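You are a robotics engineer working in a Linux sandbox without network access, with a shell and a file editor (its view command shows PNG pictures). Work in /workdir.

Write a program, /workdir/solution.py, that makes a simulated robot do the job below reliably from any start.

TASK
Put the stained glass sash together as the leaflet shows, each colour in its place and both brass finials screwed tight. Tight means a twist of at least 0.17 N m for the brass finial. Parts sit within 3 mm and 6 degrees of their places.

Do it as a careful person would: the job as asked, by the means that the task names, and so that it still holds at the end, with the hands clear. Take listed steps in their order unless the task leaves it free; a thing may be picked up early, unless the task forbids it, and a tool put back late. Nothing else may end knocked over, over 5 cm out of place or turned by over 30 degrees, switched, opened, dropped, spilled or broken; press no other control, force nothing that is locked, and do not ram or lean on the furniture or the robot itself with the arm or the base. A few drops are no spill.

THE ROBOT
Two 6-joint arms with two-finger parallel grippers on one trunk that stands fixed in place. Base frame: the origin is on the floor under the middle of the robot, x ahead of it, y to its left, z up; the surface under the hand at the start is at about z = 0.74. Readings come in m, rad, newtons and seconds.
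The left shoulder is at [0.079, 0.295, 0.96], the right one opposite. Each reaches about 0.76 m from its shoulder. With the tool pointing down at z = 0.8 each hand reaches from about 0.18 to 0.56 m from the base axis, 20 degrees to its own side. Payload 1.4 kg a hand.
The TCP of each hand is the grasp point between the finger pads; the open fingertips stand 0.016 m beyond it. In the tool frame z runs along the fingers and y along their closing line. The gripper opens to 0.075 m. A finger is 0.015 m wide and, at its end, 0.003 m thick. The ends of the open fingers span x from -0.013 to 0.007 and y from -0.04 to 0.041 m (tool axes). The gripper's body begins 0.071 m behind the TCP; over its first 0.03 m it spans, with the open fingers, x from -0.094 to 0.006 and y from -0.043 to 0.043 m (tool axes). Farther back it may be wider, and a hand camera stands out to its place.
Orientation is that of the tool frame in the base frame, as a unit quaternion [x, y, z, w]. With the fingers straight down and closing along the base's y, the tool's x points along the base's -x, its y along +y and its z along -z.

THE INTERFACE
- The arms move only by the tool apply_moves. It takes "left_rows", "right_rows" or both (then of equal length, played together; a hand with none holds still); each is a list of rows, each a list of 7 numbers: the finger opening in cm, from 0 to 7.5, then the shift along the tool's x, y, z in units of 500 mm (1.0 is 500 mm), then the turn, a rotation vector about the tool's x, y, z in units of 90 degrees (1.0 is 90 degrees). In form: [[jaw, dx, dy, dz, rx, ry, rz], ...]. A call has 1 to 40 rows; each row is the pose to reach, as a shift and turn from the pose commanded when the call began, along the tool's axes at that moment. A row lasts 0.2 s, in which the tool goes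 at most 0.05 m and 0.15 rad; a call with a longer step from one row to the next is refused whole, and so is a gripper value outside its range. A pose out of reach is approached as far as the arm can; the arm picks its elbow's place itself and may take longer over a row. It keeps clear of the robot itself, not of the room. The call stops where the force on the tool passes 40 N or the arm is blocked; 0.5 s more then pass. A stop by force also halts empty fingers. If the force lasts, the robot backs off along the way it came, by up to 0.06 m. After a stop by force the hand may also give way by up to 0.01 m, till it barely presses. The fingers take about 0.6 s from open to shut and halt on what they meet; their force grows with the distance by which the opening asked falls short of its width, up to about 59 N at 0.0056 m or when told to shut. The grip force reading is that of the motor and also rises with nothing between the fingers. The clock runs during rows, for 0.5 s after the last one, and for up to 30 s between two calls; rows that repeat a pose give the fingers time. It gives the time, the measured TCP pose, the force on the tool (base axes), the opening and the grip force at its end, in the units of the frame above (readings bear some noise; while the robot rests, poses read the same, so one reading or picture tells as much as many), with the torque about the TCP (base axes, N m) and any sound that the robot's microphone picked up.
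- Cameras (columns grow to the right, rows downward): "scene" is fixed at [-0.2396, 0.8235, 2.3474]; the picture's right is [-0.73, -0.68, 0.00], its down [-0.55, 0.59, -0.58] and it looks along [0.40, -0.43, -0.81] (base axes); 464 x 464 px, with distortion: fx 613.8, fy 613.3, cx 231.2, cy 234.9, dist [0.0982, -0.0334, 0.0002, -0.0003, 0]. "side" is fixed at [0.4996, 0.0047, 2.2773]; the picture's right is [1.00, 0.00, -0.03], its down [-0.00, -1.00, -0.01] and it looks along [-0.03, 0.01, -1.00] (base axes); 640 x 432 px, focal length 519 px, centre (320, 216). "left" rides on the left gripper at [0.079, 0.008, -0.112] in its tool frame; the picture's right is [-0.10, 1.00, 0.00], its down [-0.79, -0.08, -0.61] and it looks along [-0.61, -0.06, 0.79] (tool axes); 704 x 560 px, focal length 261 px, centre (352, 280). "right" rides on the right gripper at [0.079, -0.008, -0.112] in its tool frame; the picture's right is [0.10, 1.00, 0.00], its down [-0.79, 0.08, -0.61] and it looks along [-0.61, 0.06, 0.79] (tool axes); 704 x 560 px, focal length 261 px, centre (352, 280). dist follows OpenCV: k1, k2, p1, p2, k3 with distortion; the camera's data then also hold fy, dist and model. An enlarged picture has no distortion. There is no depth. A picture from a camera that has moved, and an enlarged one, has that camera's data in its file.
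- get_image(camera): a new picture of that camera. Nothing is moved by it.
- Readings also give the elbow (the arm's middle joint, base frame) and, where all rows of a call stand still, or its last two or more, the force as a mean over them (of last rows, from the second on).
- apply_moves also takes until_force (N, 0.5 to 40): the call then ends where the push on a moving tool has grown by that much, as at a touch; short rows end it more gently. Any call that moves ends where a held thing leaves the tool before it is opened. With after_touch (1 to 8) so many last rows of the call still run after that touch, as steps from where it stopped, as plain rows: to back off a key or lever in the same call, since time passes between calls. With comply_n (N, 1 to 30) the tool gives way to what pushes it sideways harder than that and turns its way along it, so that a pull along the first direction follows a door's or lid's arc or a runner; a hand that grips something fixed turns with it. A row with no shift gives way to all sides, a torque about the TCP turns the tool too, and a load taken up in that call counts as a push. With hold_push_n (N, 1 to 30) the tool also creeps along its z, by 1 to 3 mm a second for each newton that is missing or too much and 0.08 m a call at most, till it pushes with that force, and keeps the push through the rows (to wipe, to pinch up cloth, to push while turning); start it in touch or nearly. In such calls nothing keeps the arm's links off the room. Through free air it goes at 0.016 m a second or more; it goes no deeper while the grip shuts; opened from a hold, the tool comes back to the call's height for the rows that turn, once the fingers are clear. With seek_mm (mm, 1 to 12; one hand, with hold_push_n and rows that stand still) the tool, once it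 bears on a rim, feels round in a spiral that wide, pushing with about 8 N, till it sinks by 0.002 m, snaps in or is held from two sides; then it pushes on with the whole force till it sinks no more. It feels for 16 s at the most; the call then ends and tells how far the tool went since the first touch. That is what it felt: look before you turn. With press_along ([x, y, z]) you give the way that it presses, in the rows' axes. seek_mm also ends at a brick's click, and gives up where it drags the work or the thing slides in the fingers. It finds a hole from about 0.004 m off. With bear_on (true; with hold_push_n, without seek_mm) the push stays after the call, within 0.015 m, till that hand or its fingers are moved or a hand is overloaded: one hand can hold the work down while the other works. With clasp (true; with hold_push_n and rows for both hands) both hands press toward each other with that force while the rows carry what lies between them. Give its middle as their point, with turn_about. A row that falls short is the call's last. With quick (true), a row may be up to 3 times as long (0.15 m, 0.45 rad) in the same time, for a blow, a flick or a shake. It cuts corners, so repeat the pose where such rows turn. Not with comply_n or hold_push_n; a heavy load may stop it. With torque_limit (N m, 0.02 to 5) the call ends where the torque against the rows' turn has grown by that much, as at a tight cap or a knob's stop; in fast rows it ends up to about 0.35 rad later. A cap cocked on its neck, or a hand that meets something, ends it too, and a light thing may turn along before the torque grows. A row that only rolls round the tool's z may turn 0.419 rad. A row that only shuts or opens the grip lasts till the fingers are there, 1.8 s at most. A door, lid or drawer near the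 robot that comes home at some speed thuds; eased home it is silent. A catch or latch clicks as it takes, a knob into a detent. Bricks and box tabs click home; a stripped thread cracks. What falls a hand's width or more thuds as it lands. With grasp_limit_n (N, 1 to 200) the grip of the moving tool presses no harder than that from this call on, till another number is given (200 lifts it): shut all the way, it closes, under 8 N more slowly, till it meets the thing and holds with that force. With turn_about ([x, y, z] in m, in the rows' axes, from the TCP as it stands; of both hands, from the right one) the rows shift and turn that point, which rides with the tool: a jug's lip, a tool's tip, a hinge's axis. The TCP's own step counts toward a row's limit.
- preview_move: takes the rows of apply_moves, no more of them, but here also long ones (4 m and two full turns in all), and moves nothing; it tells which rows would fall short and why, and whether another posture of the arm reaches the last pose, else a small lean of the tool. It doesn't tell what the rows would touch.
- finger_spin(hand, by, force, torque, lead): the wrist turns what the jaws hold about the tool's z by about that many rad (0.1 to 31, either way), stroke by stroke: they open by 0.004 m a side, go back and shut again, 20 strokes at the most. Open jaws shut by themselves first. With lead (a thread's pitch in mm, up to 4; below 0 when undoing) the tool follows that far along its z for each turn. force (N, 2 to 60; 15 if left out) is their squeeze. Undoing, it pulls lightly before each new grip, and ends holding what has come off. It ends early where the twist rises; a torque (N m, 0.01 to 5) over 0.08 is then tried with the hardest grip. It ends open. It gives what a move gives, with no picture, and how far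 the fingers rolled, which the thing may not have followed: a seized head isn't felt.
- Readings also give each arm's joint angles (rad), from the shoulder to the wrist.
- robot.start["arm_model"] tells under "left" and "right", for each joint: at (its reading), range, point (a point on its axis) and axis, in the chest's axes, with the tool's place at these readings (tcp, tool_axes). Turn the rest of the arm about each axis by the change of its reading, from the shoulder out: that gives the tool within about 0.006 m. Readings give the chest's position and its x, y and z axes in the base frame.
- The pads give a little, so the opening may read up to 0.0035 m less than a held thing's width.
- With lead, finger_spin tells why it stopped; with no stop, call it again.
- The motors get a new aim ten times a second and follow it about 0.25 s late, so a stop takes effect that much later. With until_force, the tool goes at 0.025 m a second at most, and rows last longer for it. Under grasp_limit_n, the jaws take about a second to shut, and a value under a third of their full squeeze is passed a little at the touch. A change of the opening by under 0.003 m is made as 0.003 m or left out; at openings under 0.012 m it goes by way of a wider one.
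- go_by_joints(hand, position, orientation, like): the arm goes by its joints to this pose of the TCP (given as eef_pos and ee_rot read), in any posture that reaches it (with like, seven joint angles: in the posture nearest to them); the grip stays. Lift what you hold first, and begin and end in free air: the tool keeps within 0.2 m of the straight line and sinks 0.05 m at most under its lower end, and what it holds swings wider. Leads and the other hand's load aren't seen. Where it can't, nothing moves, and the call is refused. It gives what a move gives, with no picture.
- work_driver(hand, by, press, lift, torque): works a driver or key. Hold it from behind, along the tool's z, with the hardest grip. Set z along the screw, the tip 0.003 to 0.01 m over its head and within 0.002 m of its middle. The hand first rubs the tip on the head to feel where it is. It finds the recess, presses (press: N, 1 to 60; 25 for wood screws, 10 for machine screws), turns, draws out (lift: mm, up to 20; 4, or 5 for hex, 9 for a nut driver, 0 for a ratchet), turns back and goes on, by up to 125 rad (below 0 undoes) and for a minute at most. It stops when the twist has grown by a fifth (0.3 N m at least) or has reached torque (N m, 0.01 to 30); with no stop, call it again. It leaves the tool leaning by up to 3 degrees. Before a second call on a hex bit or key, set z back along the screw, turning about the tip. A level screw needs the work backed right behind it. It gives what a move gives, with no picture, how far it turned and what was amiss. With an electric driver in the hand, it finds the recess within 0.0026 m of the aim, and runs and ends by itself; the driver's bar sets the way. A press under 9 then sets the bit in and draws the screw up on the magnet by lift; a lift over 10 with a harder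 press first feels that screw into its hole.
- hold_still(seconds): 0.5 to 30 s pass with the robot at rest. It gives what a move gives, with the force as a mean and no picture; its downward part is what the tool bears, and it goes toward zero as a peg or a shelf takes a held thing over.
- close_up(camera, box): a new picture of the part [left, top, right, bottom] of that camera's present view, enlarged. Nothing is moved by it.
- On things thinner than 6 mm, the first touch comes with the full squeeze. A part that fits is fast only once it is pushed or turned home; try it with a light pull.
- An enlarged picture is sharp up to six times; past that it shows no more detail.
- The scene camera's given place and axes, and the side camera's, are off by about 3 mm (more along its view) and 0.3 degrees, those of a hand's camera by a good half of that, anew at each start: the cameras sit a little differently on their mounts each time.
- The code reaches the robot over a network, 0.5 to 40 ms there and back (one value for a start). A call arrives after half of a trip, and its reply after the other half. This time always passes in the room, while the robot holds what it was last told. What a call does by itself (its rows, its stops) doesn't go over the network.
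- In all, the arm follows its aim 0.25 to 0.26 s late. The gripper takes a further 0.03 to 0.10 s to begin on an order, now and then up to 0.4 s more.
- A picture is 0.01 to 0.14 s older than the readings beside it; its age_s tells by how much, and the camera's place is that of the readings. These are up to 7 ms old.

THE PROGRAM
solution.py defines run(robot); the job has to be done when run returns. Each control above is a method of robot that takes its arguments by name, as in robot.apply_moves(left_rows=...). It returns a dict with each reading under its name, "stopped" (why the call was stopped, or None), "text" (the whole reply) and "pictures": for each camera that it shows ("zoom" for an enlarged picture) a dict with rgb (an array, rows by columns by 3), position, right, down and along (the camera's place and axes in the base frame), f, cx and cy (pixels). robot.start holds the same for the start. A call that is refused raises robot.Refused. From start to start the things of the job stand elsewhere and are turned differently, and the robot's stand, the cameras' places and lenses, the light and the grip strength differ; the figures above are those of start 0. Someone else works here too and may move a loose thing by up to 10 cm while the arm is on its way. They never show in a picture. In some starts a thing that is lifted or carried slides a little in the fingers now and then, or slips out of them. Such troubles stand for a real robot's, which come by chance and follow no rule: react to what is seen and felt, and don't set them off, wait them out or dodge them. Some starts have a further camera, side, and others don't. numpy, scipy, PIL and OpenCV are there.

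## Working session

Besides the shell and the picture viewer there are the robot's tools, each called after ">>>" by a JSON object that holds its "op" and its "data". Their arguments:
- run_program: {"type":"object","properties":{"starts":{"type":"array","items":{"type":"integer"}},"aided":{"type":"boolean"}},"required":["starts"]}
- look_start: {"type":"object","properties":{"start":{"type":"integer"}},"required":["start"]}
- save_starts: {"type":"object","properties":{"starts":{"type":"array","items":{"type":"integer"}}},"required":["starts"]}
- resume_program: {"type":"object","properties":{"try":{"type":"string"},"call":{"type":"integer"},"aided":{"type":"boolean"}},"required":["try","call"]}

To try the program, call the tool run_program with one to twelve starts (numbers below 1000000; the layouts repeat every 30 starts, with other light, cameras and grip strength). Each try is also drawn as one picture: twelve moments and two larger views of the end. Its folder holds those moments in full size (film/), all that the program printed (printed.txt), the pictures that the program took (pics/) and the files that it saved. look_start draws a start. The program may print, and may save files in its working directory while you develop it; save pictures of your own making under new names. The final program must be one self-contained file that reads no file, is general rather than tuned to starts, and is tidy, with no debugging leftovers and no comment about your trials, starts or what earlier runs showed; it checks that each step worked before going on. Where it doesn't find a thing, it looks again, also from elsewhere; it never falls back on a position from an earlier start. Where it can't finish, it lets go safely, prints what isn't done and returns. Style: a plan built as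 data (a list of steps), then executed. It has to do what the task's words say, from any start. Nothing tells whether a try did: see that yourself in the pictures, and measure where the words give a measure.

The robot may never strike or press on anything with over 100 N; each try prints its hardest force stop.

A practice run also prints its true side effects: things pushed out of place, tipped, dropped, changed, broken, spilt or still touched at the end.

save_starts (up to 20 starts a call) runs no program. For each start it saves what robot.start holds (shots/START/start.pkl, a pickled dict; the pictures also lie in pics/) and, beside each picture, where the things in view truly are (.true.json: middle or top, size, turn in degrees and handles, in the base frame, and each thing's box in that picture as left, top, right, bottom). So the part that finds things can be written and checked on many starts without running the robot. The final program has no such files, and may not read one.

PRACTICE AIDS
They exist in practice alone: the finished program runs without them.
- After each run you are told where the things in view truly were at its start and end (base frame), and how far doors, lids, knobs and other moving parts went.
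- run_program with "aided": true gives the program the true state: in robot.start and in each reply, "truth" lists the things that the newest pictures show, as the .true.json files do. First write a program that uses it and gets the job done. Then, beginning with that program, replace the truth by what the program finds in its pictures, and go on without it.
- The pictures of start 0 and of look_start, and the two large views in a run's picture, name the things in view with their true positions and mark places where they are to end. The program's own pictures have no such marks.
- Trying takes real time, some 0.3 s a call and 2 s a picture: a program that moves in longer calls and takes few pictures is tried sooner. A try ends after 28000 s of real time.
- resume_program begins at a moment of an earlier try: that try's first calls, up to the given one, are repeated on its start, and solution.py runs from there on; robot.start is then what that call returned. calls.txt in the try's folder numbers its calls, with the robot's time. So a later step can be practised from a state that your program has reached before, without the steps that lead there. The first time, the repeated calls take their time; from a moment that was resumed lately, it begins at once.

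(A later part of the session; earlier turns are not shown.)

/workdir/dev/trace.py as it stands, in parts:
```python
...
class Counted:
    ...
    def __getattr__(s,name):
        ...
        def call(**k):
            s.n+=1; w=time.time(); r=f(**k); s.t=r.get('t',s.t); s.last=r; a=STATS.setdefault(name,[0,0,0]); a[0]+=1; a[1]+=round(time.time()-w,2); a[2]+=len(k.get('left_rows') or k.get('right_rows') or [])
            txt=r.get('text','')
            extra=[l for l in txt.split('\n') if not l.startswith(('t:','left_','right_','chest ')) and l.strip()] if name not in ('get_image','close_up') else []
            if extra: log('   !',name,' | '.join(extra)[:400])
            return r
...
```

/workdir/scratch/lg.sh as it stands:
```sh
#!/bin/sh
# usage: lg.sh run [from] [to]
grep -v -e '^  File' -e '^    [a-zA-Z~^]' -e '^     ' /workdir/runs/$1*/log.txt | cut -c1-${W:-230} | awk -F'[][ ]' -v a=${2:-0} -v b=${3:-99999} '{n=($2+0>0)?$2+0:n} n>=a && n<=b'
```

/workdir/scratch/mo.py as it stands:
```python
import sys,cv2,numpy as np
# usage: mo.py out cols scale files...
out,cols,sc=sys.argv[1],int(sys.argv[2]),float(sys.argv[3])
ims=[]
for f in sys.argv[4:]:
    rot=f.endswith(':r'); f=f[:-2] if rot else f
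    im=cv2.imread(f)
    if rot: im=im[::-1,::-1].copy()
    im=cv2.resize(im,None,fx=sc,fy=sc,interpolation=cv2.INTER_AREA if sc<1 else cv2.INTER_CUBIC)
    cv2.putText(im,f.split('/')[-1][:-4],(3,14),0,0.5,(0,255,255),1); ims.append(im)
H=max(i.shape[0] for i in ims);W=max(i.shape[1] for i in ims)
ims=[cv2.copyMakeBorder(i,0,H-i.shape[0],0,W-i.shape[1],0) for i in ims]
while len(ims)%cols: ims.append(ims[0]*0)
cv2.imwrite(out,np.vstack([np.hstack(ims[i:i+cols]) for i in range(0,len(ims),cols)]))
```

```bash
cd /workdir; scratch/lg.sh 014 | grep -v -e ' settle ' -e 'look . ' | cut -c1-200
```

```text
[146 0s w59] STEP Step(kind='blue pane', x=87.4, z=26, entry=137, fall=48)
[146 0s w59] take blue pane left hand grasp [  8.   0.  69.   0. 150.   0.]  at [40.7 26.8 77.8]
[147 276s w62]    ! apply_moves left joints allow a turn about the tool's z of: [0.524, -3.665]
[149 280s w67]    ! apply_moves left joints allow a turn about the tool's z of: [0.524, -3.665]
[151 283s w72]    ! apply_moves left joints allow a turn about the tool's z of: [0.524, -3.665]
[152 283s w72]    ! apply_moves left joints allow a turn about the tool's z of: [0.524, -3.665]
[153 284s w73]    ! apply_moves left joints allow a turn about the tool's z of: [0.524, -3.665]
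[154 285s w74]    ! apply_moves left joints allow a turn about the tool's z of: [0.524, -3.665]
[154 285s w74]   width 3.0 force 60
[155 287s w77]    ! apply_moves left joints allow a turn about the tool's z of: [0.524, -3.665]
[156 290s w81]    ! apply_moves left joints allow a turn about the tool's z of: [1.571, -2.618]
[158 294s w87]    ! apply_moves left joints allow a turn about the tool's z of: [1.571, -2.618]
[160 295s w90]    ! apply_moves left joints allow a turn about the tool's z of: [1.571, -2.618]
[161 296s w91]    ! apply_moves left joints allow a turn about the tool's z of: [1.571, -2.618]
[162 297s w92]    ! apply_moves left joints allow a turn about the tool's z of: [1.571, -2.618]
[163 298s w93]    ! apply_moves left joints allow a turn about the tool's z of: [1.571, -2.618]
[164 298s w94]    ! apply_moves left joints allow a turn about the tool's z of: [1.571, -2.618]
[165 298s w95]   lower from [ -0.46  -0.21 140.66   0.07   0.1    0.  ]
[166 300s w97]    ! apply_moves left joints allow a turn about the tool's z of: [1.571, -2.618]
[167 301s w98]    ! apply_moves left joints allow a turn about the tool's z of: [1.571, -2.618]
[168 302s w100]    ! apply_moves left joints allow a turn about the tool's z of: [1.571, -2.618]
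[169 303s w103]    ! apply_moves left joints allow a turn about the tool's z of: [1.571, -2.618]
[170 305s w106]    ! apply_moves left joints allow a turn about the tool's z of: [1.571, -2.618]
[171 307s w110]    ! apply_moves left joints allow a turn about the tool's z of: [1.571, -2.618]
[171 307s w110]      (0.1 0.1 136.8) (0.1 0.1 135.7) (0.0 -0.3 135.5) (0.1 0.2 135.5) (0.8 0.6 134.8) (3.8 0.6 125.7) [ 0.22 -1.13  0.16]
[171 307s w110]   lower from [  3.82   0.55 125.66   0.22  -1.13   0.16]
[172 308s w115]    ! apply_moves left joints allow a turn about the tool's z of: [1.571, -2.618]
[173 310s w118]    ! apply_moves left joints allow a turn about the tool's z of: [1.571, -2.618]
[174 311s w122]    ! apply_moves left joints allow a turn about the tool's z of: [1.571, -2.618]
[175 313s w124]    ! apply_moves left joints allow a turn about the tool's z of: [1.571, -2.618]
[176 314s w127]    ! apply_moves left joints allow a turn about the tool's z of: [1.571, -2.618]
[177 316s w130]    ! apply_moves left joints allow a turn about the tool's z of: [1.571, -2.618]
[178 318s w134]    ! apply_moves left joints allow a turn about the tool's z of: [1.571, -2.618]
[179 319s w137]    ! apply_moves left joints allow a turn about the tool's z of: [1.571, -2.618]
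[180 320s w139]    ! apply_moves left joints allow a turn about the tool's z of: [1.571, -2.618]
[180 320s w139]      (3.6 0.6 116.9) (3.8 0.1 107.4) (3.6 0.1 97.4) (3.7 -0.1 87.7) (3.4 0.1 77.8) (3.4 -0.2 68.9) (3.5 0.0 59.9) (3.4 -0.1 51.2) (3.0 -0.1 48.2) [ 0.   -0.79 -0.28]
[181 321s w140]    ! apply_moves left joints allow a turn about the tool's z of: [1.571, -2.618]
[182 322s w142]    ! apply_moves left joints allow a turn about the tool's z of: [1.571, -2.618]
[183 324s w144]    ! apply_moves left joints allow a turn about the tool's z of: [1.571, -2.618]
[184 324s w145] STEP Step(kind='red pane', x=0, z=26, entry=137, fall=48)
[184 324s w145] take red pane right hand grasp [-12.   0.  70.   0. 165.   0.]  at [ 51.2 -22.   77.8]
[185 329s w148]    ! apply_moves right joints allow a turn about the tool's z of: [0.524, -3.665]
[187 331s w152]    ! apply_moves right joints allow a turn about the tool's z of: [0.524, -3.665]
[189 333s w155]    ! apply_moves right joints allow a turn about the tool's z of: [0.524, -3.665]
[190 334s w156]    ! apply_moves right joints allow a turn about the tool's z of: [0.524, -3.665]
[190 334s w156]   width 3.0 force 60
[191 336s w161]    ! apply_moves right joints allow a turn about the tool's z of: [0.524, -3.665]
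[192 340s w166]    ! apply_moves left joints allow a turn about the tool's z of: [2.094, -2.094]
[193 347s w177]    ! apply_moves right joints allow a turn about the tool's z of: [3.316, -0.873]
[195 351s w186]    ! apply_moves right joints allow a turn about the tool's z of: [3.316, -0.873]
[196 352s w188]    ! apply_moves right joints allow a turn about the tool's z of: [3.316, -0.873]
[197 353s w189]    ! apply_moves right joints allow a turn about the tool's z of: [3.316, -0.873]
[198 353s w191]    ! apply_moves right joints allow a turn about the tool's z of: [3.316, -0.873]
[199 354s w192]    ! apply_moves right joints allow a turn about the tool's z of: [3.316, -0.873]
[200 354s w193]   lower from [  0.3    0.44 138.09   0.23   0.98  -0.4 ]
[201 356s w197]    ! apply_moves right joints allow a turn about the tool's z of: [3.316, -0.873]
[202 357s w199]    ! apply_moves right joints allow a turn about the tool's z of: [3.316, -0.873]
[203 359s w201]    ! apply_moves right joints allow a turn about the tool's z of: [3.316, -0.873]
[204 360s w204]    ! apply_moves right joints allow a turn about the tool's z of: [3.316, -0.873]
[205 362s w207]    ! apply_moves right joints allow a turn about the tool's z of: [3.316, -0.873]
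[205 362s w207]      (-0.1 0.8 135.6) (0.0 0.2 135.7) (0.6 -0.9 135.5) (0.7 -1.4 135.4) (1.3 -2.5 134.8) [-1.35 -0.72  0.17]
[206 364s w211]    ! apply_moves right joints allow a turn about the tool's z of: [3.316, -0.873]
[208 366s w216]    ! apply_moves right joints allow a turn about the tool's z of: [3.316, -0.873]
[209 367s w217]    ! apply_moves right joints allow a turn about the tool's z of: [3.316, -0.873]
[210 368s w219]    ! apply_moves right joints allow a turn about the tool's z of: [3.316, -0.873]
[211 369s w220]    ! apply_moves right joints allow a turn about the tool's z of: [3.316, -0.873]
[212 370s w221]    ! apply_moves right joints allow a turn about the tool's z of: [3.316, -0.873]
[214 371s w225]    ! apply_moves right joints allow a turn about the tool's z of: [3.316, -0.873]
[215 372s w227]    ! apply_moves right joints allow a turn about the tool's z of: [3.316, -0.873]
[217 373s w230]    ! apply_moves right joints allow a turn about the tool's z of: [3.316, -0.873]
[218 374s w231]    ! apply_moves right joints allow a turn about the tool's z of: [3.316, -0.873]
[219 375s w232]    ! apply_moves right joints allow a turn about the tool's z of: [3.316, -0.873]
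[221 376s w236]    ! apply_moves right joints allow a turn about the tool's z of: [3.316, -0.873]
[222 377s w237]    ! apply_moves right joints allow a turn about the tool's z of: [3.316, -0.873]
[223 377s w238]   lower from [ -0.05  -0.17 141.09  -0.07  -0.11   0.25]
[224 378s w240]    ! apply_moves right joints allow a turn about the tool's z of: [3.316, -0.873]
[225 379s w242]    ! apply_moves right joints allow a turn about the tool's z of: [3.316, -0.873]
[226 380s w244]    ! apply_moves right joints allow a turn about the tool's z of: [3.316, -0.873]
[227 381s w246]    ! apply_moves right joints allow a turn about the tool's z of: [3.316, -0.873]
[228 382s w249]    ! apply_moves right joints allow a turn about the tool's z of: [3.316, -0.873]
[229 384s w252]    ! apply_moves right joints allow a turn about the tool's z of: [3.316, -0.873]
[229 384s w252]      (-0.1 0.7 139.4) (-0.3 1.3 135.7) (-1.9 1.5 132.9) (-1.3 1.2 132.9) (0.1 1.1 132.7) (0.7 -0.1 131.8) [-0.53 -0.22 -0.01]
[229 384s w252]   lower from [  0.7   -0.14 131.81  -0.53  -0.22  -0.01]
[230 386s w254]    ! apply_moves right joints allow a turn about the tool's z of: [3.316, -0.873]
[231 387s w258]    ! apply_moves right joints allow a turn about the tool's z of: [3.316, -0.873]
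[232 389s w263]    ! apply_moves right joints allow a turn about the tool's z of: [3.316, -0.873]
[233 391s w267]    ! apply_moves right joints allow a turn about the tool's z of: [3.316, -0.873]
[233 391s w267]      (1.4 -2.7 132.0) (2.2 -5.3 131.9) (3.8 -7.3 132.2) (4.4 -8.6 132.0) [-3.12 -1.38  0.17]
[234 392s w269]    ! apply_moves right joints allow a turn about the tool's z of: [3.316, -0.873]
[235 393s w270]    ! apply_moves right joints allow a turn about the tool's z of: [3.316, -0.873] | heard: thud
[236 395s w272]    ! apply_moves right joints allow a turn about the tool's z of: [3.316, -0.873]
[237 395s w273]   LOST r red pane 0.02 d[0. 0. 0. 0. 0. 0.]
[237 395s w273] STEP Step(kind='blue pane', x=-87.4, z=26, entry=137, fall=48)
[237 395s w273] take blue pane right hand grasp [   4.   -0.   70. -177.    0.   31.]  at [ 39.8 -25.5  77.8]
[238 398s w276]    ! apply_moves right joints allow a turn about the tool's z of: [4.014, -0.175]
[240 401s w280]    ! apply_moves right joints allow a turn about the tool's z of: [4.014, -0.175]
[242 403s w284]    ! apply_moves right joints allow a turn about the tool's z of: [4.014, -0.175]
[243 404s w284]    ! apply_moves right joints allow a turn about the tool's z of: [4.014, -0.175]
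[244 405s w286]    ! apply_moves right joints allow a turn about the tool's z of: [4.014, -0.175]
[244 405s w286]   width 3.0 force 60
[245 407s w289]    ! apply_moves right joints allow a turn about the tool's z of: [4.014, -0.175]
[246 412s w298]    ! apply_moves right joints allow a turn about the tool's z of: [3.491, -0.698]
[248 416s w306]    ! apply_moves right joints allow a turn about the tool's z of: [3.491, -0.524]
[249 416s w307]   lower from [  0.4    0.17 140.55   0.11  -0.25   0.26]
[250 417s w309]    ! apply_moves right joints allow a turn about the tool's z of: [3.491, -0.524]
[251 418s w310]    ! apply_moves right joints allow a turn about the tool's z of: [3.491, -0.524]
[252 418s w311]    ! apply_moves right joints allow a turn about the tool's z of: [3.491, -0.524]
[253 419s w312]    ! apply_moves right joints allow a turn about the tool's z of: [3.491, -0.524]
[254 421s w316]    ! apply_moves right joints allow a turn about the tool's z of: [3.491, -0.524]
[255 422s w319]    ! apply_moves right joints allow a turn about the tool's z of: [3.491, -0.524]
[256 424s w322]    ! apply_moves right joints allow a turn about the tool's z of: [3.491, -0.524]
[256 424s w322]      (-0.2 0.1 138.1) (0.2 -0.8 135.0) (0.2 -0.7 132.9) (0.3 -0.4 133.2) (0.3 0.1 132.8) (0.3 0.3 132.4) (0.3 0.3 132.2) [ 0.65  0.32 -0.52]
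[257 426s w325]    ! apply_moves right joints allow a turn about the tool's z of: [3.491, -0.524]
[259 428s w329]    ! apply_moves right joints allow a turn about the tool's z of: [3.491, -0.524]
[260 429s w330]    ! apply_moves right joints allow a turn about the tool's z of: [3.491, -0.524]
[261 430s w332]    ! apply_moves right joints allow a turn about the tool's z of: [3.491, -0.524]
[262 430s w333]    ! apply_moves right joints allow a turn about the tool's z of: [3.491, -0.524]
[264 432s w336]    ! apply_moves right joints allow a turn about the tool's z of: [3.491, -0.698]
[265 433s w337]    ! apply_moves right joints allow a turn about the tool's z of: [3.491, -0.698]
[266 433s w339]    ! apply_moves right joints allow a turn about the tool's z of: [3.491, -0.698]
[268 435s w342]    ! apply_moves right joints allow a turn about the tool's z of: [3.491, -0.524]
[269 436s w343]    ! apply_moves right joints allow a turn about the tool's z of: [3.491, -0.524]
[270 436s w345]    ! apply_moves right joints allow a turn about the tool's z of: [3.491, -0.524]
[271 437s w346]    ! apply_moves right joints allow a turn about the tool's z of: [3.491, -0.524]
[272 438s w348]    ! apply_moves right joints allow a turn about the tool's z of: [3.491, -0.524]
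[274 439s w351]    ! apply_moves right joints allow a turn about the tool's z of: [3.491, -0.524]
[275 440s w353]    ! apply_moves right joints allow a turn about the tool's z of: [3.491, -0.524]
[276 441s w354]    ! apply_moves right joints allow a turn about the tool's z of: [3.491, -0.698]
[277 441s w355]   lower from [  0.12   0.19 140.91  -0.07   0.02  -0.33]
[278 442s w357]    ! apply_moves right joints allow a turn about the tool's z of: [3.491, -0.524]
[279 443s w358]    ! apply_moves right joints allow a turn about the tool's z of: [3.491, -0.524]
[280 444s w360]    ! apply_moves right joints allow a turn about the tool's z of: [3.491, -0.524]
[281 445s w362]    ! apply_moves right joints allow a turn about the tool's z of: [3.491, -0.698]
[282 446s w364]    ! apply_moves right joints allow a turn about the tool's z of: [3.491, -0.698]
[282 446s w364]      (0.4 -0.6 139.5) (-0.1 -1.3 137.5) (0.3 -1.0 135.1) (0.6 -1.8 133.1) (0.2 -1.1 132.0) [-0.25  0.13 -0.38]
[282 446s w364]   lower from [  0.15  -1.14 131.98  -0.25   0.13  -0.38]
[283 448s w367]    ! apply_moves right joints allow a turn about the tool's z of: [3.491, -0.524]
[284 450s w371]    ! apply_moves right joints allow a turn about the tool's z of: [3.491, -0.524]
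[285 451s w375]    ! apply_moves right joints allow a turn about the tool's z of: [3.491, -0.524]
[286 453s w379]    ! apply_moves right joints allow a turn about the tool's z of: [3.491, -0.524]
[287 455s w382]    ! apply_moves right joints allow a turn about the tool's z of: [3.491, -0.524]
[288 457s w387]    ! apply_moves right joints allow a turn about the tool's z of: [3.491, -0.524]
[288 457s w387]      (0.1 -1.4 131.5) (0.2 -1.2 130.8) (0.4 -1.2 130.8) (0.2 -0.7 130.7) (0.2 -0.6 130.2) (0.1 -0.5 129.9) [ 1.44  0.22 -0.22]
[289 458s w389]    ! apply_moves right joints allow a turn about the tool's z of: [3.491, -0.524]
[290 459s w391]    ! apply_moves right joints allow a turn about the tool's z of: [3.491, -0.524]
[291 460s w393]    ! apply_moves right joints allow a turn about the tool's z of: [3.491, -0.524]
[292 460s w394] STEP Step(kind='cross bar', x=-87.4, z=86.7, entry=76.3, fall=30)
[292 460s w394] take cross bar left hand grasp [ -4.   0.  23.   0. 160.   0.]  at [56.4 14.2 74.7]
[293 465s w397]    ! apply_moves left joints allow a turn about the tool's z of: [0.698, -0.698]
[295 467s w400]    ! apply_moves left joints allow a turn about the tool's z of: [0.698, -1.047]
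[297 468s w402]    ! apply_moves left joints allow a turn about the tool's z of: [0.873, -0.873]
[298 469s w403]    ! apply_moves left joints allow a turn about the tool's z of: [0.873, -3.316]
[299 470s w403]    ! apply_moves left joints allow a turn about the tool's z of: [0.873, -3.316]
[299 470s w403]   width 19.0 force 59
[300 471s w404]    ! apply_moves left joints allow a turn about the tool's z of: [0.873, -1.047]
[301 476s w410]    ! apply_moves right joints allow a turn about the tool's z of: [2.094, -2.094]
[302 480s w416]    ! apply_moves left joints allow a turn about the tool's z of: [1.745, -2.269]
[304 485s w427]    ! apply_moves left joints allow a turn about the tool's z of: [1.745, -2.269]
[305 486s w429]    ! apply_moves left joints allow a turn about the tool's z of: [1.745, -2.269]
[306 486s w430]    ! apply_moves left joints allow a turn about the tool's z of: [1.745, -2.269]
[307 487s w432]    ! apply_moves left joints allow a turn about the tool's z of: [1.745, -2.269]
[308 488s w433]    ! apply_moves left joints allow a turn about the tool's z of: [1.745, -2.269]
[310 489s w437]    ! apply_moves left joints allow a turn about the tool's z of: [1.745, -2.443]
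[311 490s w439]    ! apply_moves left joints allow a turn about the tool's z of: [1.745, -2.443]
[312 491s w440]    ! apply_moves left joints allow a turn about the tool's z of: [1.745, -2.269]
[313 492s w442]    ! apply_moves left joints allow a turn about the tool's z of: [1.745, -2.269]
[314 492s w443]    ! apply_moves left joints allow a turn about the tool's z of: [1.745, -2.269]
[315 492s w445]   lower from [-0.25  0.12 81.05 -0.18  0.05  0.09]
[316 494s w447]    ! apply_moves left joints allow a turn about the tool's z of: [1.745, -2.269]
[317 495s w449]    ! apply_moves left joints allow a turn about the tool's z of: [1.745, -2.443]
[318 497s w452]    ! apply_moves left joints allow a turn about the tool's z of: [1.745, -2.269]
[319 499s w455]    ! apply_moves left joints allow a turn about the tool's z of: [1.745, -2.269]
[319 499s w455]      (5.6 1.1 81.3) (5.5 0.2 80.8) (5.4 0.8 80.7) (5.6 0.9 80.7) [ 0.4  -2.26 -0.08]
[320 501s w459]    ! apply_moves left joints allow a turn about the tool's z of: [1.745, -2.443]
[322 502s w463]    ! apply_moves left joints allow a turn about the tool's z of: [1.745, -2.443]
[323 503s w464]    ! apply_moves left joints allow a turn about the tool's z of: [1.745, -2.443]
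[324 504s w465]    ! apply_moves left joints allow a turn about the tool's z of: [1.745, -2.443]
[325 504s w467]    ! apply_moves left joints allow a turn about the tool's z of: [1.745, -2.443]
[326 505s w468]    ! apply_moves left joints allow a turn about the tool's z of: [1.745, -2.443]
[327 505s w469]   lower from [ 0.08 -0.3  80.65  0.22  0.2   0.12]
[328 507s w471]    ! apply_moves left joints allow a turn about the tool's z of: [1.745, -2.443]
[329 508s w473]    ! apply_moves left joints allow a turn about the tool's z of: [1.745, -2.443]
[330 509s w476]    ! apply_moves left joints allow a turn about the tool's z of: [1.745, -2.443]
[331 511s w479]    ! apply_moves left joints allow a turn about the tool's z of: [1.745, -2.443]
[332 512s w481]    ! apply_moves left joints allow a turn about the tool's z of: [1.745, -2.443]
[333 513s w484]    ! apply_moves left joints allow a turn about the tool's z of: [1.745, -2.443]
[334 514s w486]    ! apply_moves left joints allow a turn about the tool's z of: [1.745, -2.443]
[335 516s w489]    ! apply_moves left joints allow a turn about the tool's z of: [1.745, -2.443]
[336 518s w493]    ! apply_moves left joints allow a turn about the tool's z of: [1.745, -2.443]
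[336 518s w493]      (3.0 -0.3 80.8) (5.7 0.3 80.6) (6.0 -0.8 79.8) (2.2 0.5 80.5) (5.7 1.1 79.7) (2.8 -0.7 80.2) (6.0 1.5 80.3) (5.9 1.1 80.1) (6.5 -0.1 79.9) [ 0.55 -2.41 -0.15]
[337 520s w497]    ! apply_moves left joints allow a turn about the tool's z of: [1.745, -2.443]
[339 521s w502]    ! apply_moves left joints allow a turn about the tool's z of: [1.745, -2.443]
[340 522s w504]    ! apply_moves left joints allow a turn about the tool's z of: [1.745, -2.443]
[341 523s w505]    ! apply_moves left joints allow a turn about the tool's z of: [1.745, -2.443]
[342 524s w507]    ! apply_moves left joints allow a turn about the tool's z of: [1.745, -2.443]
[343 525s w508]    ! apply_moves left joints allow a turn about the tool's z of: [1.745, -2.269]
[344 525s w509]   lower from [-0.49  0.03 80.72 -0.06  0.05  0.53]
[345 526s w511]    ! apply_moves left joints allow a turn about the tool's z of: [1.745, -2.269]
[346 528s w514]    ! apply_moves left joints allow a turn about the tool's z of: [1.745, -2.443]
[347 529s w517]    ! apply_moves left joints allow a turn about the tool's z of: [1.745, -2.443]
[348 531s w521]    ! apply_moves left joints allow a turn about the tool's z of: [1.745, -2.443]
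[348 531s w521]      (5.0 2.1 80.6) (6.0 0.1 80.2) (6.2 0.7 79.7) (6.4 0.8 79.9) [ 0.33 -2.42  0.01]
[349 533s w525]    ! apply_moves left joints allow a turn about the tool's z of: [1.745, -2.443]
[351 535s w528]    ! apply_moves left joints allow a turn about the tool's z of: [1.745, -2.443]
[352 535s w530]    ! apply_moves left joints allow a turn about the tool's z of: [1.745, -2.443]
[353 536s w531]    ! apply_moves left joints allow a turn about the tool's z of: [1.745, -2.443]
[354 537s w533]    ! apply_moves left joints allow a turn about the tool's z of: [1.745, -2.443]
[355 538s w534]    ! apply_moves left joints allow a turn about the tool's z of: [1.745, -2.443]
[356 538s w535]   lower from [ 0.49 -0.24 79.76  0.1   0.59 -0.25]
[357 540s w539]    ! apply_moves left joints allow a turn about the tool's z of: [1.745, -2.443]
[358 541s w540]    ! apply_moves left joints allow a turn about the tool's z of: [1.745, -2.443]
[359 542s w542]    ! apply_moves left joints allow a turn about the tool's z of: [1.745, -2.443]
[360 543s w544]    ! apply_moves left joints allow a turn about the tool's z of: [1.745, -2.443]
[361 544s w547]    ! apply_moves left joints allow a turn about the tool's z of: [1.745, -2.443]
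[362 546s w551]    ! apply_moves left joints allow a turn about the tool's z of: [1.745, -2.443]
[362 546s w551]      (3.5 0.1 81.8) (2.3 0.1 80.3) (1.3 -0.0 80.6) (4.9 -0.9 80.3) (4.5 0.1 79.8) (4.5 0.2 79.5) [ 0.58 -1.91 -0.24]
[363 548s w555]    ! apply_moves left joints allow a turn about the tool's z of: [1.745, -2.269]
[365 550s w560]    ! apply_moves left joints allow a turn about the tool's z of: [1.745, -2.269]
[366 551s w561]    ! apply_moves left joints allow a turn about the tool's z of: [1.745, -2.269]
[367 552s w562]    ! apply_moves left joints allow a turn about the tool's z of: [1.745, -2.269]
[368 553s w564]    ! apply_moves left joints allow a turn about the tool's z of: [1.745, -2.443]
[369 554s w565]    ! apply_moves left joints allow a turn about the tool's z of: [1.745, -2.443]
[370 554s w566]   lower from [ 0.11  0.26 79.83  0.43  1.03  0.14]
[371 556s w570]    ! apply_moves left joints allow a turn about the tool's z of: [1.745, -2.443]
[372 557s w571]    ! apply_moves left joints allow a turn about the tool's z of: [1.745, -2.443]
[373 558s w575]    ! apply_moves left joints allow a turn about the tool's z of: [1.745, -2.443]
[374 560s w577]    ! apply_moves left joints allow a turn about the tool's z of: [1.745, -2.443]
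[375 561s w580]    ! apply_moves left joints allow a turn about the tool's z of: [1.745, -2.443]
[376 563s w584]    ! apply_moves left joints allow a turn about the tool's z of: [1.745, -2.443]
[376 563s w584]      (2.8 0.5 80.8) (7.1 0.6 80.0) (0.9 -0.2 80.2) (7.2 0.9 79.7) (7.1 -0.3 79.2) (7.5 0.5 79.3) [ 0.6  -2.52 -0.24]
[377 565s w589]    ! apply_moves left joints allow a turn about the tool's z of: [1.745, -2.443]
[379 567s w593]    ! apply_moves left joints allow a turn about the tool's z of: [1.745, -2.269]
[380 568s w594]    ! apply_moves left joints allow a turn about the tool's z of: [1.745, -2.269]
[381 568s w596]    ! apply_moves left joints allow a turn about the tool's z of: [1.745, -2.269]
[382 569s w598]    ! apply_moves left joints allow a turn about the tool's z of: [1.745, -2.443]
[383 569s w599]   lower from [-0.19  0.43 80.13 -0.05  0.2  -0.21]
[384 571s w602]    ! apply_moves left joints allow a turn about the tool's z of: [1.745, -2.269]
[385 572s w605]    ! apply_moves left joints allow a turn about the tool's z of: [1.745, -2.443]
[386 574s w608]    ! apply_moves left joints allow a turn about the tool's z of: [1.745, -2.443]
[387 575s w611]    ! apply_moves left joints allow a turn about the tool's z of: [1.745, -2.443]
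[388 577s w614]    ! apply_moves left joints allow a turn about the tool's z of: [1.745, -2.443]
[389 579s w618]    ! apply_moves left joints allow a turn about the tool's z of: [1.745, -2.443]
[390 580s w622]    ! apply_moves left joints allow a turn about the tool's z of: [1.745, -2.443]
[390 580s w622]      (3.1 1.2 79.9) (6.2 1.2 79.8) (6.4 1.4 78.6) (1.9 1.4 79.4) (7.0 1.3 78.9) (7.1 1.8 78.9) (6.1 1.4 78.5) [ 0.43 -2.58 -0.33]
[391 583s w626]    ! apply_moves left joints allow a turn about the tool's z of: [1.745, -2.269]
[392 583s w627] Traceback (most recent call last):
<run_path>.Trouble: the cross bar doesn't go in

[392 583s w627] {'apply_moves': [204, 500.19000000000005, 796], 'close_up': [42, 31.89, 0]} cpu 37.966217931
```

```bash
cd /workdir && sed -i "s/if not l.startswith(('t:','left_','right_','chest ')) and l.strip()\]/if not l.startswith(('t:','left_','right_','chest ')) and l.strip() and 'joints allow' not in l]/" dev/trace.py && sed -i "s/-e '^     '/-e '^     ' -e 'joints allow a turn.*]\$'/" scratch/lg.sh && scratch/lg.sh 014 150 250 | grep -e look | cut -c1-170; ls runs/014_start7 | grep jpg | tr '\n' ' '; python scratch/mo.py scratch/a.png 3 0.62 runs/014_start7/o0{159,165,194,200,207,223}_0.jpg
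```

```text
[150 280s w70]   look l blue pane 0.59/0.60 d[ 0.  -0.1 -0.  -0.1  0.   0.3]
[157 290s w83]   look l blue pane 0.70/0.71 d[ 0.6 -0.2 -0.7  0.1  0.2  0.1]; frame 0.71/0.71 d[-0.2 -0.5 -0.1  0.1 -0.  -0.1]
[159 294s w89]   look l blue pane 0.65 d[ 0.2  0.  -0.4  0.   0.1  0.1]; frame 0.71 d[-0.3  0.1  0.  -0.   0.1 -0. ]
[165 298s w95]   look l blue pane 0.67 d[-0.  -0.  -0.1 -0.   0.1  0. ]; frame 0.71 d[-0.1 -0.  -0.  -0.   0.   0. ]
[184 324s w145]   look l blue pane 0.71 d[-0.1  0.  -1.  -0.2 -0.1  0.2]
[186 329s w150]   look r red pane 0.66/0.67 d[-0.  -0.1 -0.   0.1  0.   0.2]
[188 331s w153]   look r red pane 0.67/0.67 d[-0.  0. -0. -0. -0. -0.]
[194 347s w180]   look r red pane 0.63/0.63 d[ 0.1 -0.1 -0.5 -0.3  0.1 -0.2]; frame 0.70/0.70 d[ 0.1 -0.1 -0.1 -0.1 -0.3  0.2]
[200 354s w193]   look r red pane 0.61 d[ 0.   0.1 -0.9  0.1  0.5 -0. ]; frame 0.71 d[-0.2 -0.1 -0.  -0.1 -0.2 -0. ]
[207 364s w212]   look r red pane 0.59 d[ 0.   0.1 -1.5  0.   0.8 -0.1]; frame 0.70 d[-0.3  0.  -0.  -0.  -0.1  0. ]
[213 370s w223]   look r red pane 0.59 d[ 0.9  0.  -0.2 -0.  -0.3  0. ]; frame 0.70 d[-0.3 -0.  -0.1 -0.1 -0.2 -0. ]
[216 372s w228]   look r red pane 0.60 d[ 0.   0.  -0.7 -0.   0.3 -0. ]; frame 0.70 d[-0.4  0.  -0.1  0.  -0.1 -0. ]
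[220 375s w233]   look r red pane 0.60 d[ 0.5  0.  -0.3 -0.  -0.1 -0. ]; frame 0.70 d[-0.  -0.   0.1 -0.   0.   0. ]
[223 377s w238]   look r red pane 0.60 d[ 0.2 -0.  -0.3 -0.   0.   0. ]; frame 0.69 d[ 0.1  0.  -0.1  0.  -0.  -0. ]
[239 398s w278]   look r blue pane 0.62/0.62 d[ 0.  -0.  -0.   0.  -0.   0.1]
[241 401s w282]   look r blue pane 0.62/0.62 d[ 0.  0. -0.  0. -0.  0.]
[247 412s w300]   look r blue pane 0.59/0.68 d[-0.6 -0.1 -6.4  0.3 -3.2 -0.3]; frame 0.54/0.55 d[ 3.8  0.  -0.2  0.1  0.2 -0. ]
[249 416s w307]   look r blue pane 0.64 d[ 0.6  0.  -0.   0.  -0.4  0. ]; frame 0.60 d[-1.2  0.2 -0.3  0.1  0.3 -0.1]
o0148_0.jpg o0150_0.jpg o0157_0.jpg o0159_0.jpg o0165_0.jpg o0184_0.jpg o0186_0.jpg o0188_0.jpg o0194_0.jpg o0200_0.jpg o0207_0.jpg o0213_0.jpg o0216_0.jpg o0220_0.jpg o0223_0.jpg o0237_0.jpg o0239_0.jpg o0241_0.jpg o0247_0.jpg o0249_0.jpg o0258_0.jpg o0263_0.jpg o0267_0.jpg o0273_0.jpg o0277_0.jpg o0292_0.jpg o0294_0.jpg o0296_0.jpg o0303_0.jpg o0309_0.jpg o0315_0.jpg o0321_0.jpg o0327_0.jpg o0338_0.jpg o0344_0.jpg o0350_0.jpg o0356_0.jpg o0364_0.jpg o0370_0.jpg o0378_0.jpg o0383_0.jpg o0392_0.jpg 
```

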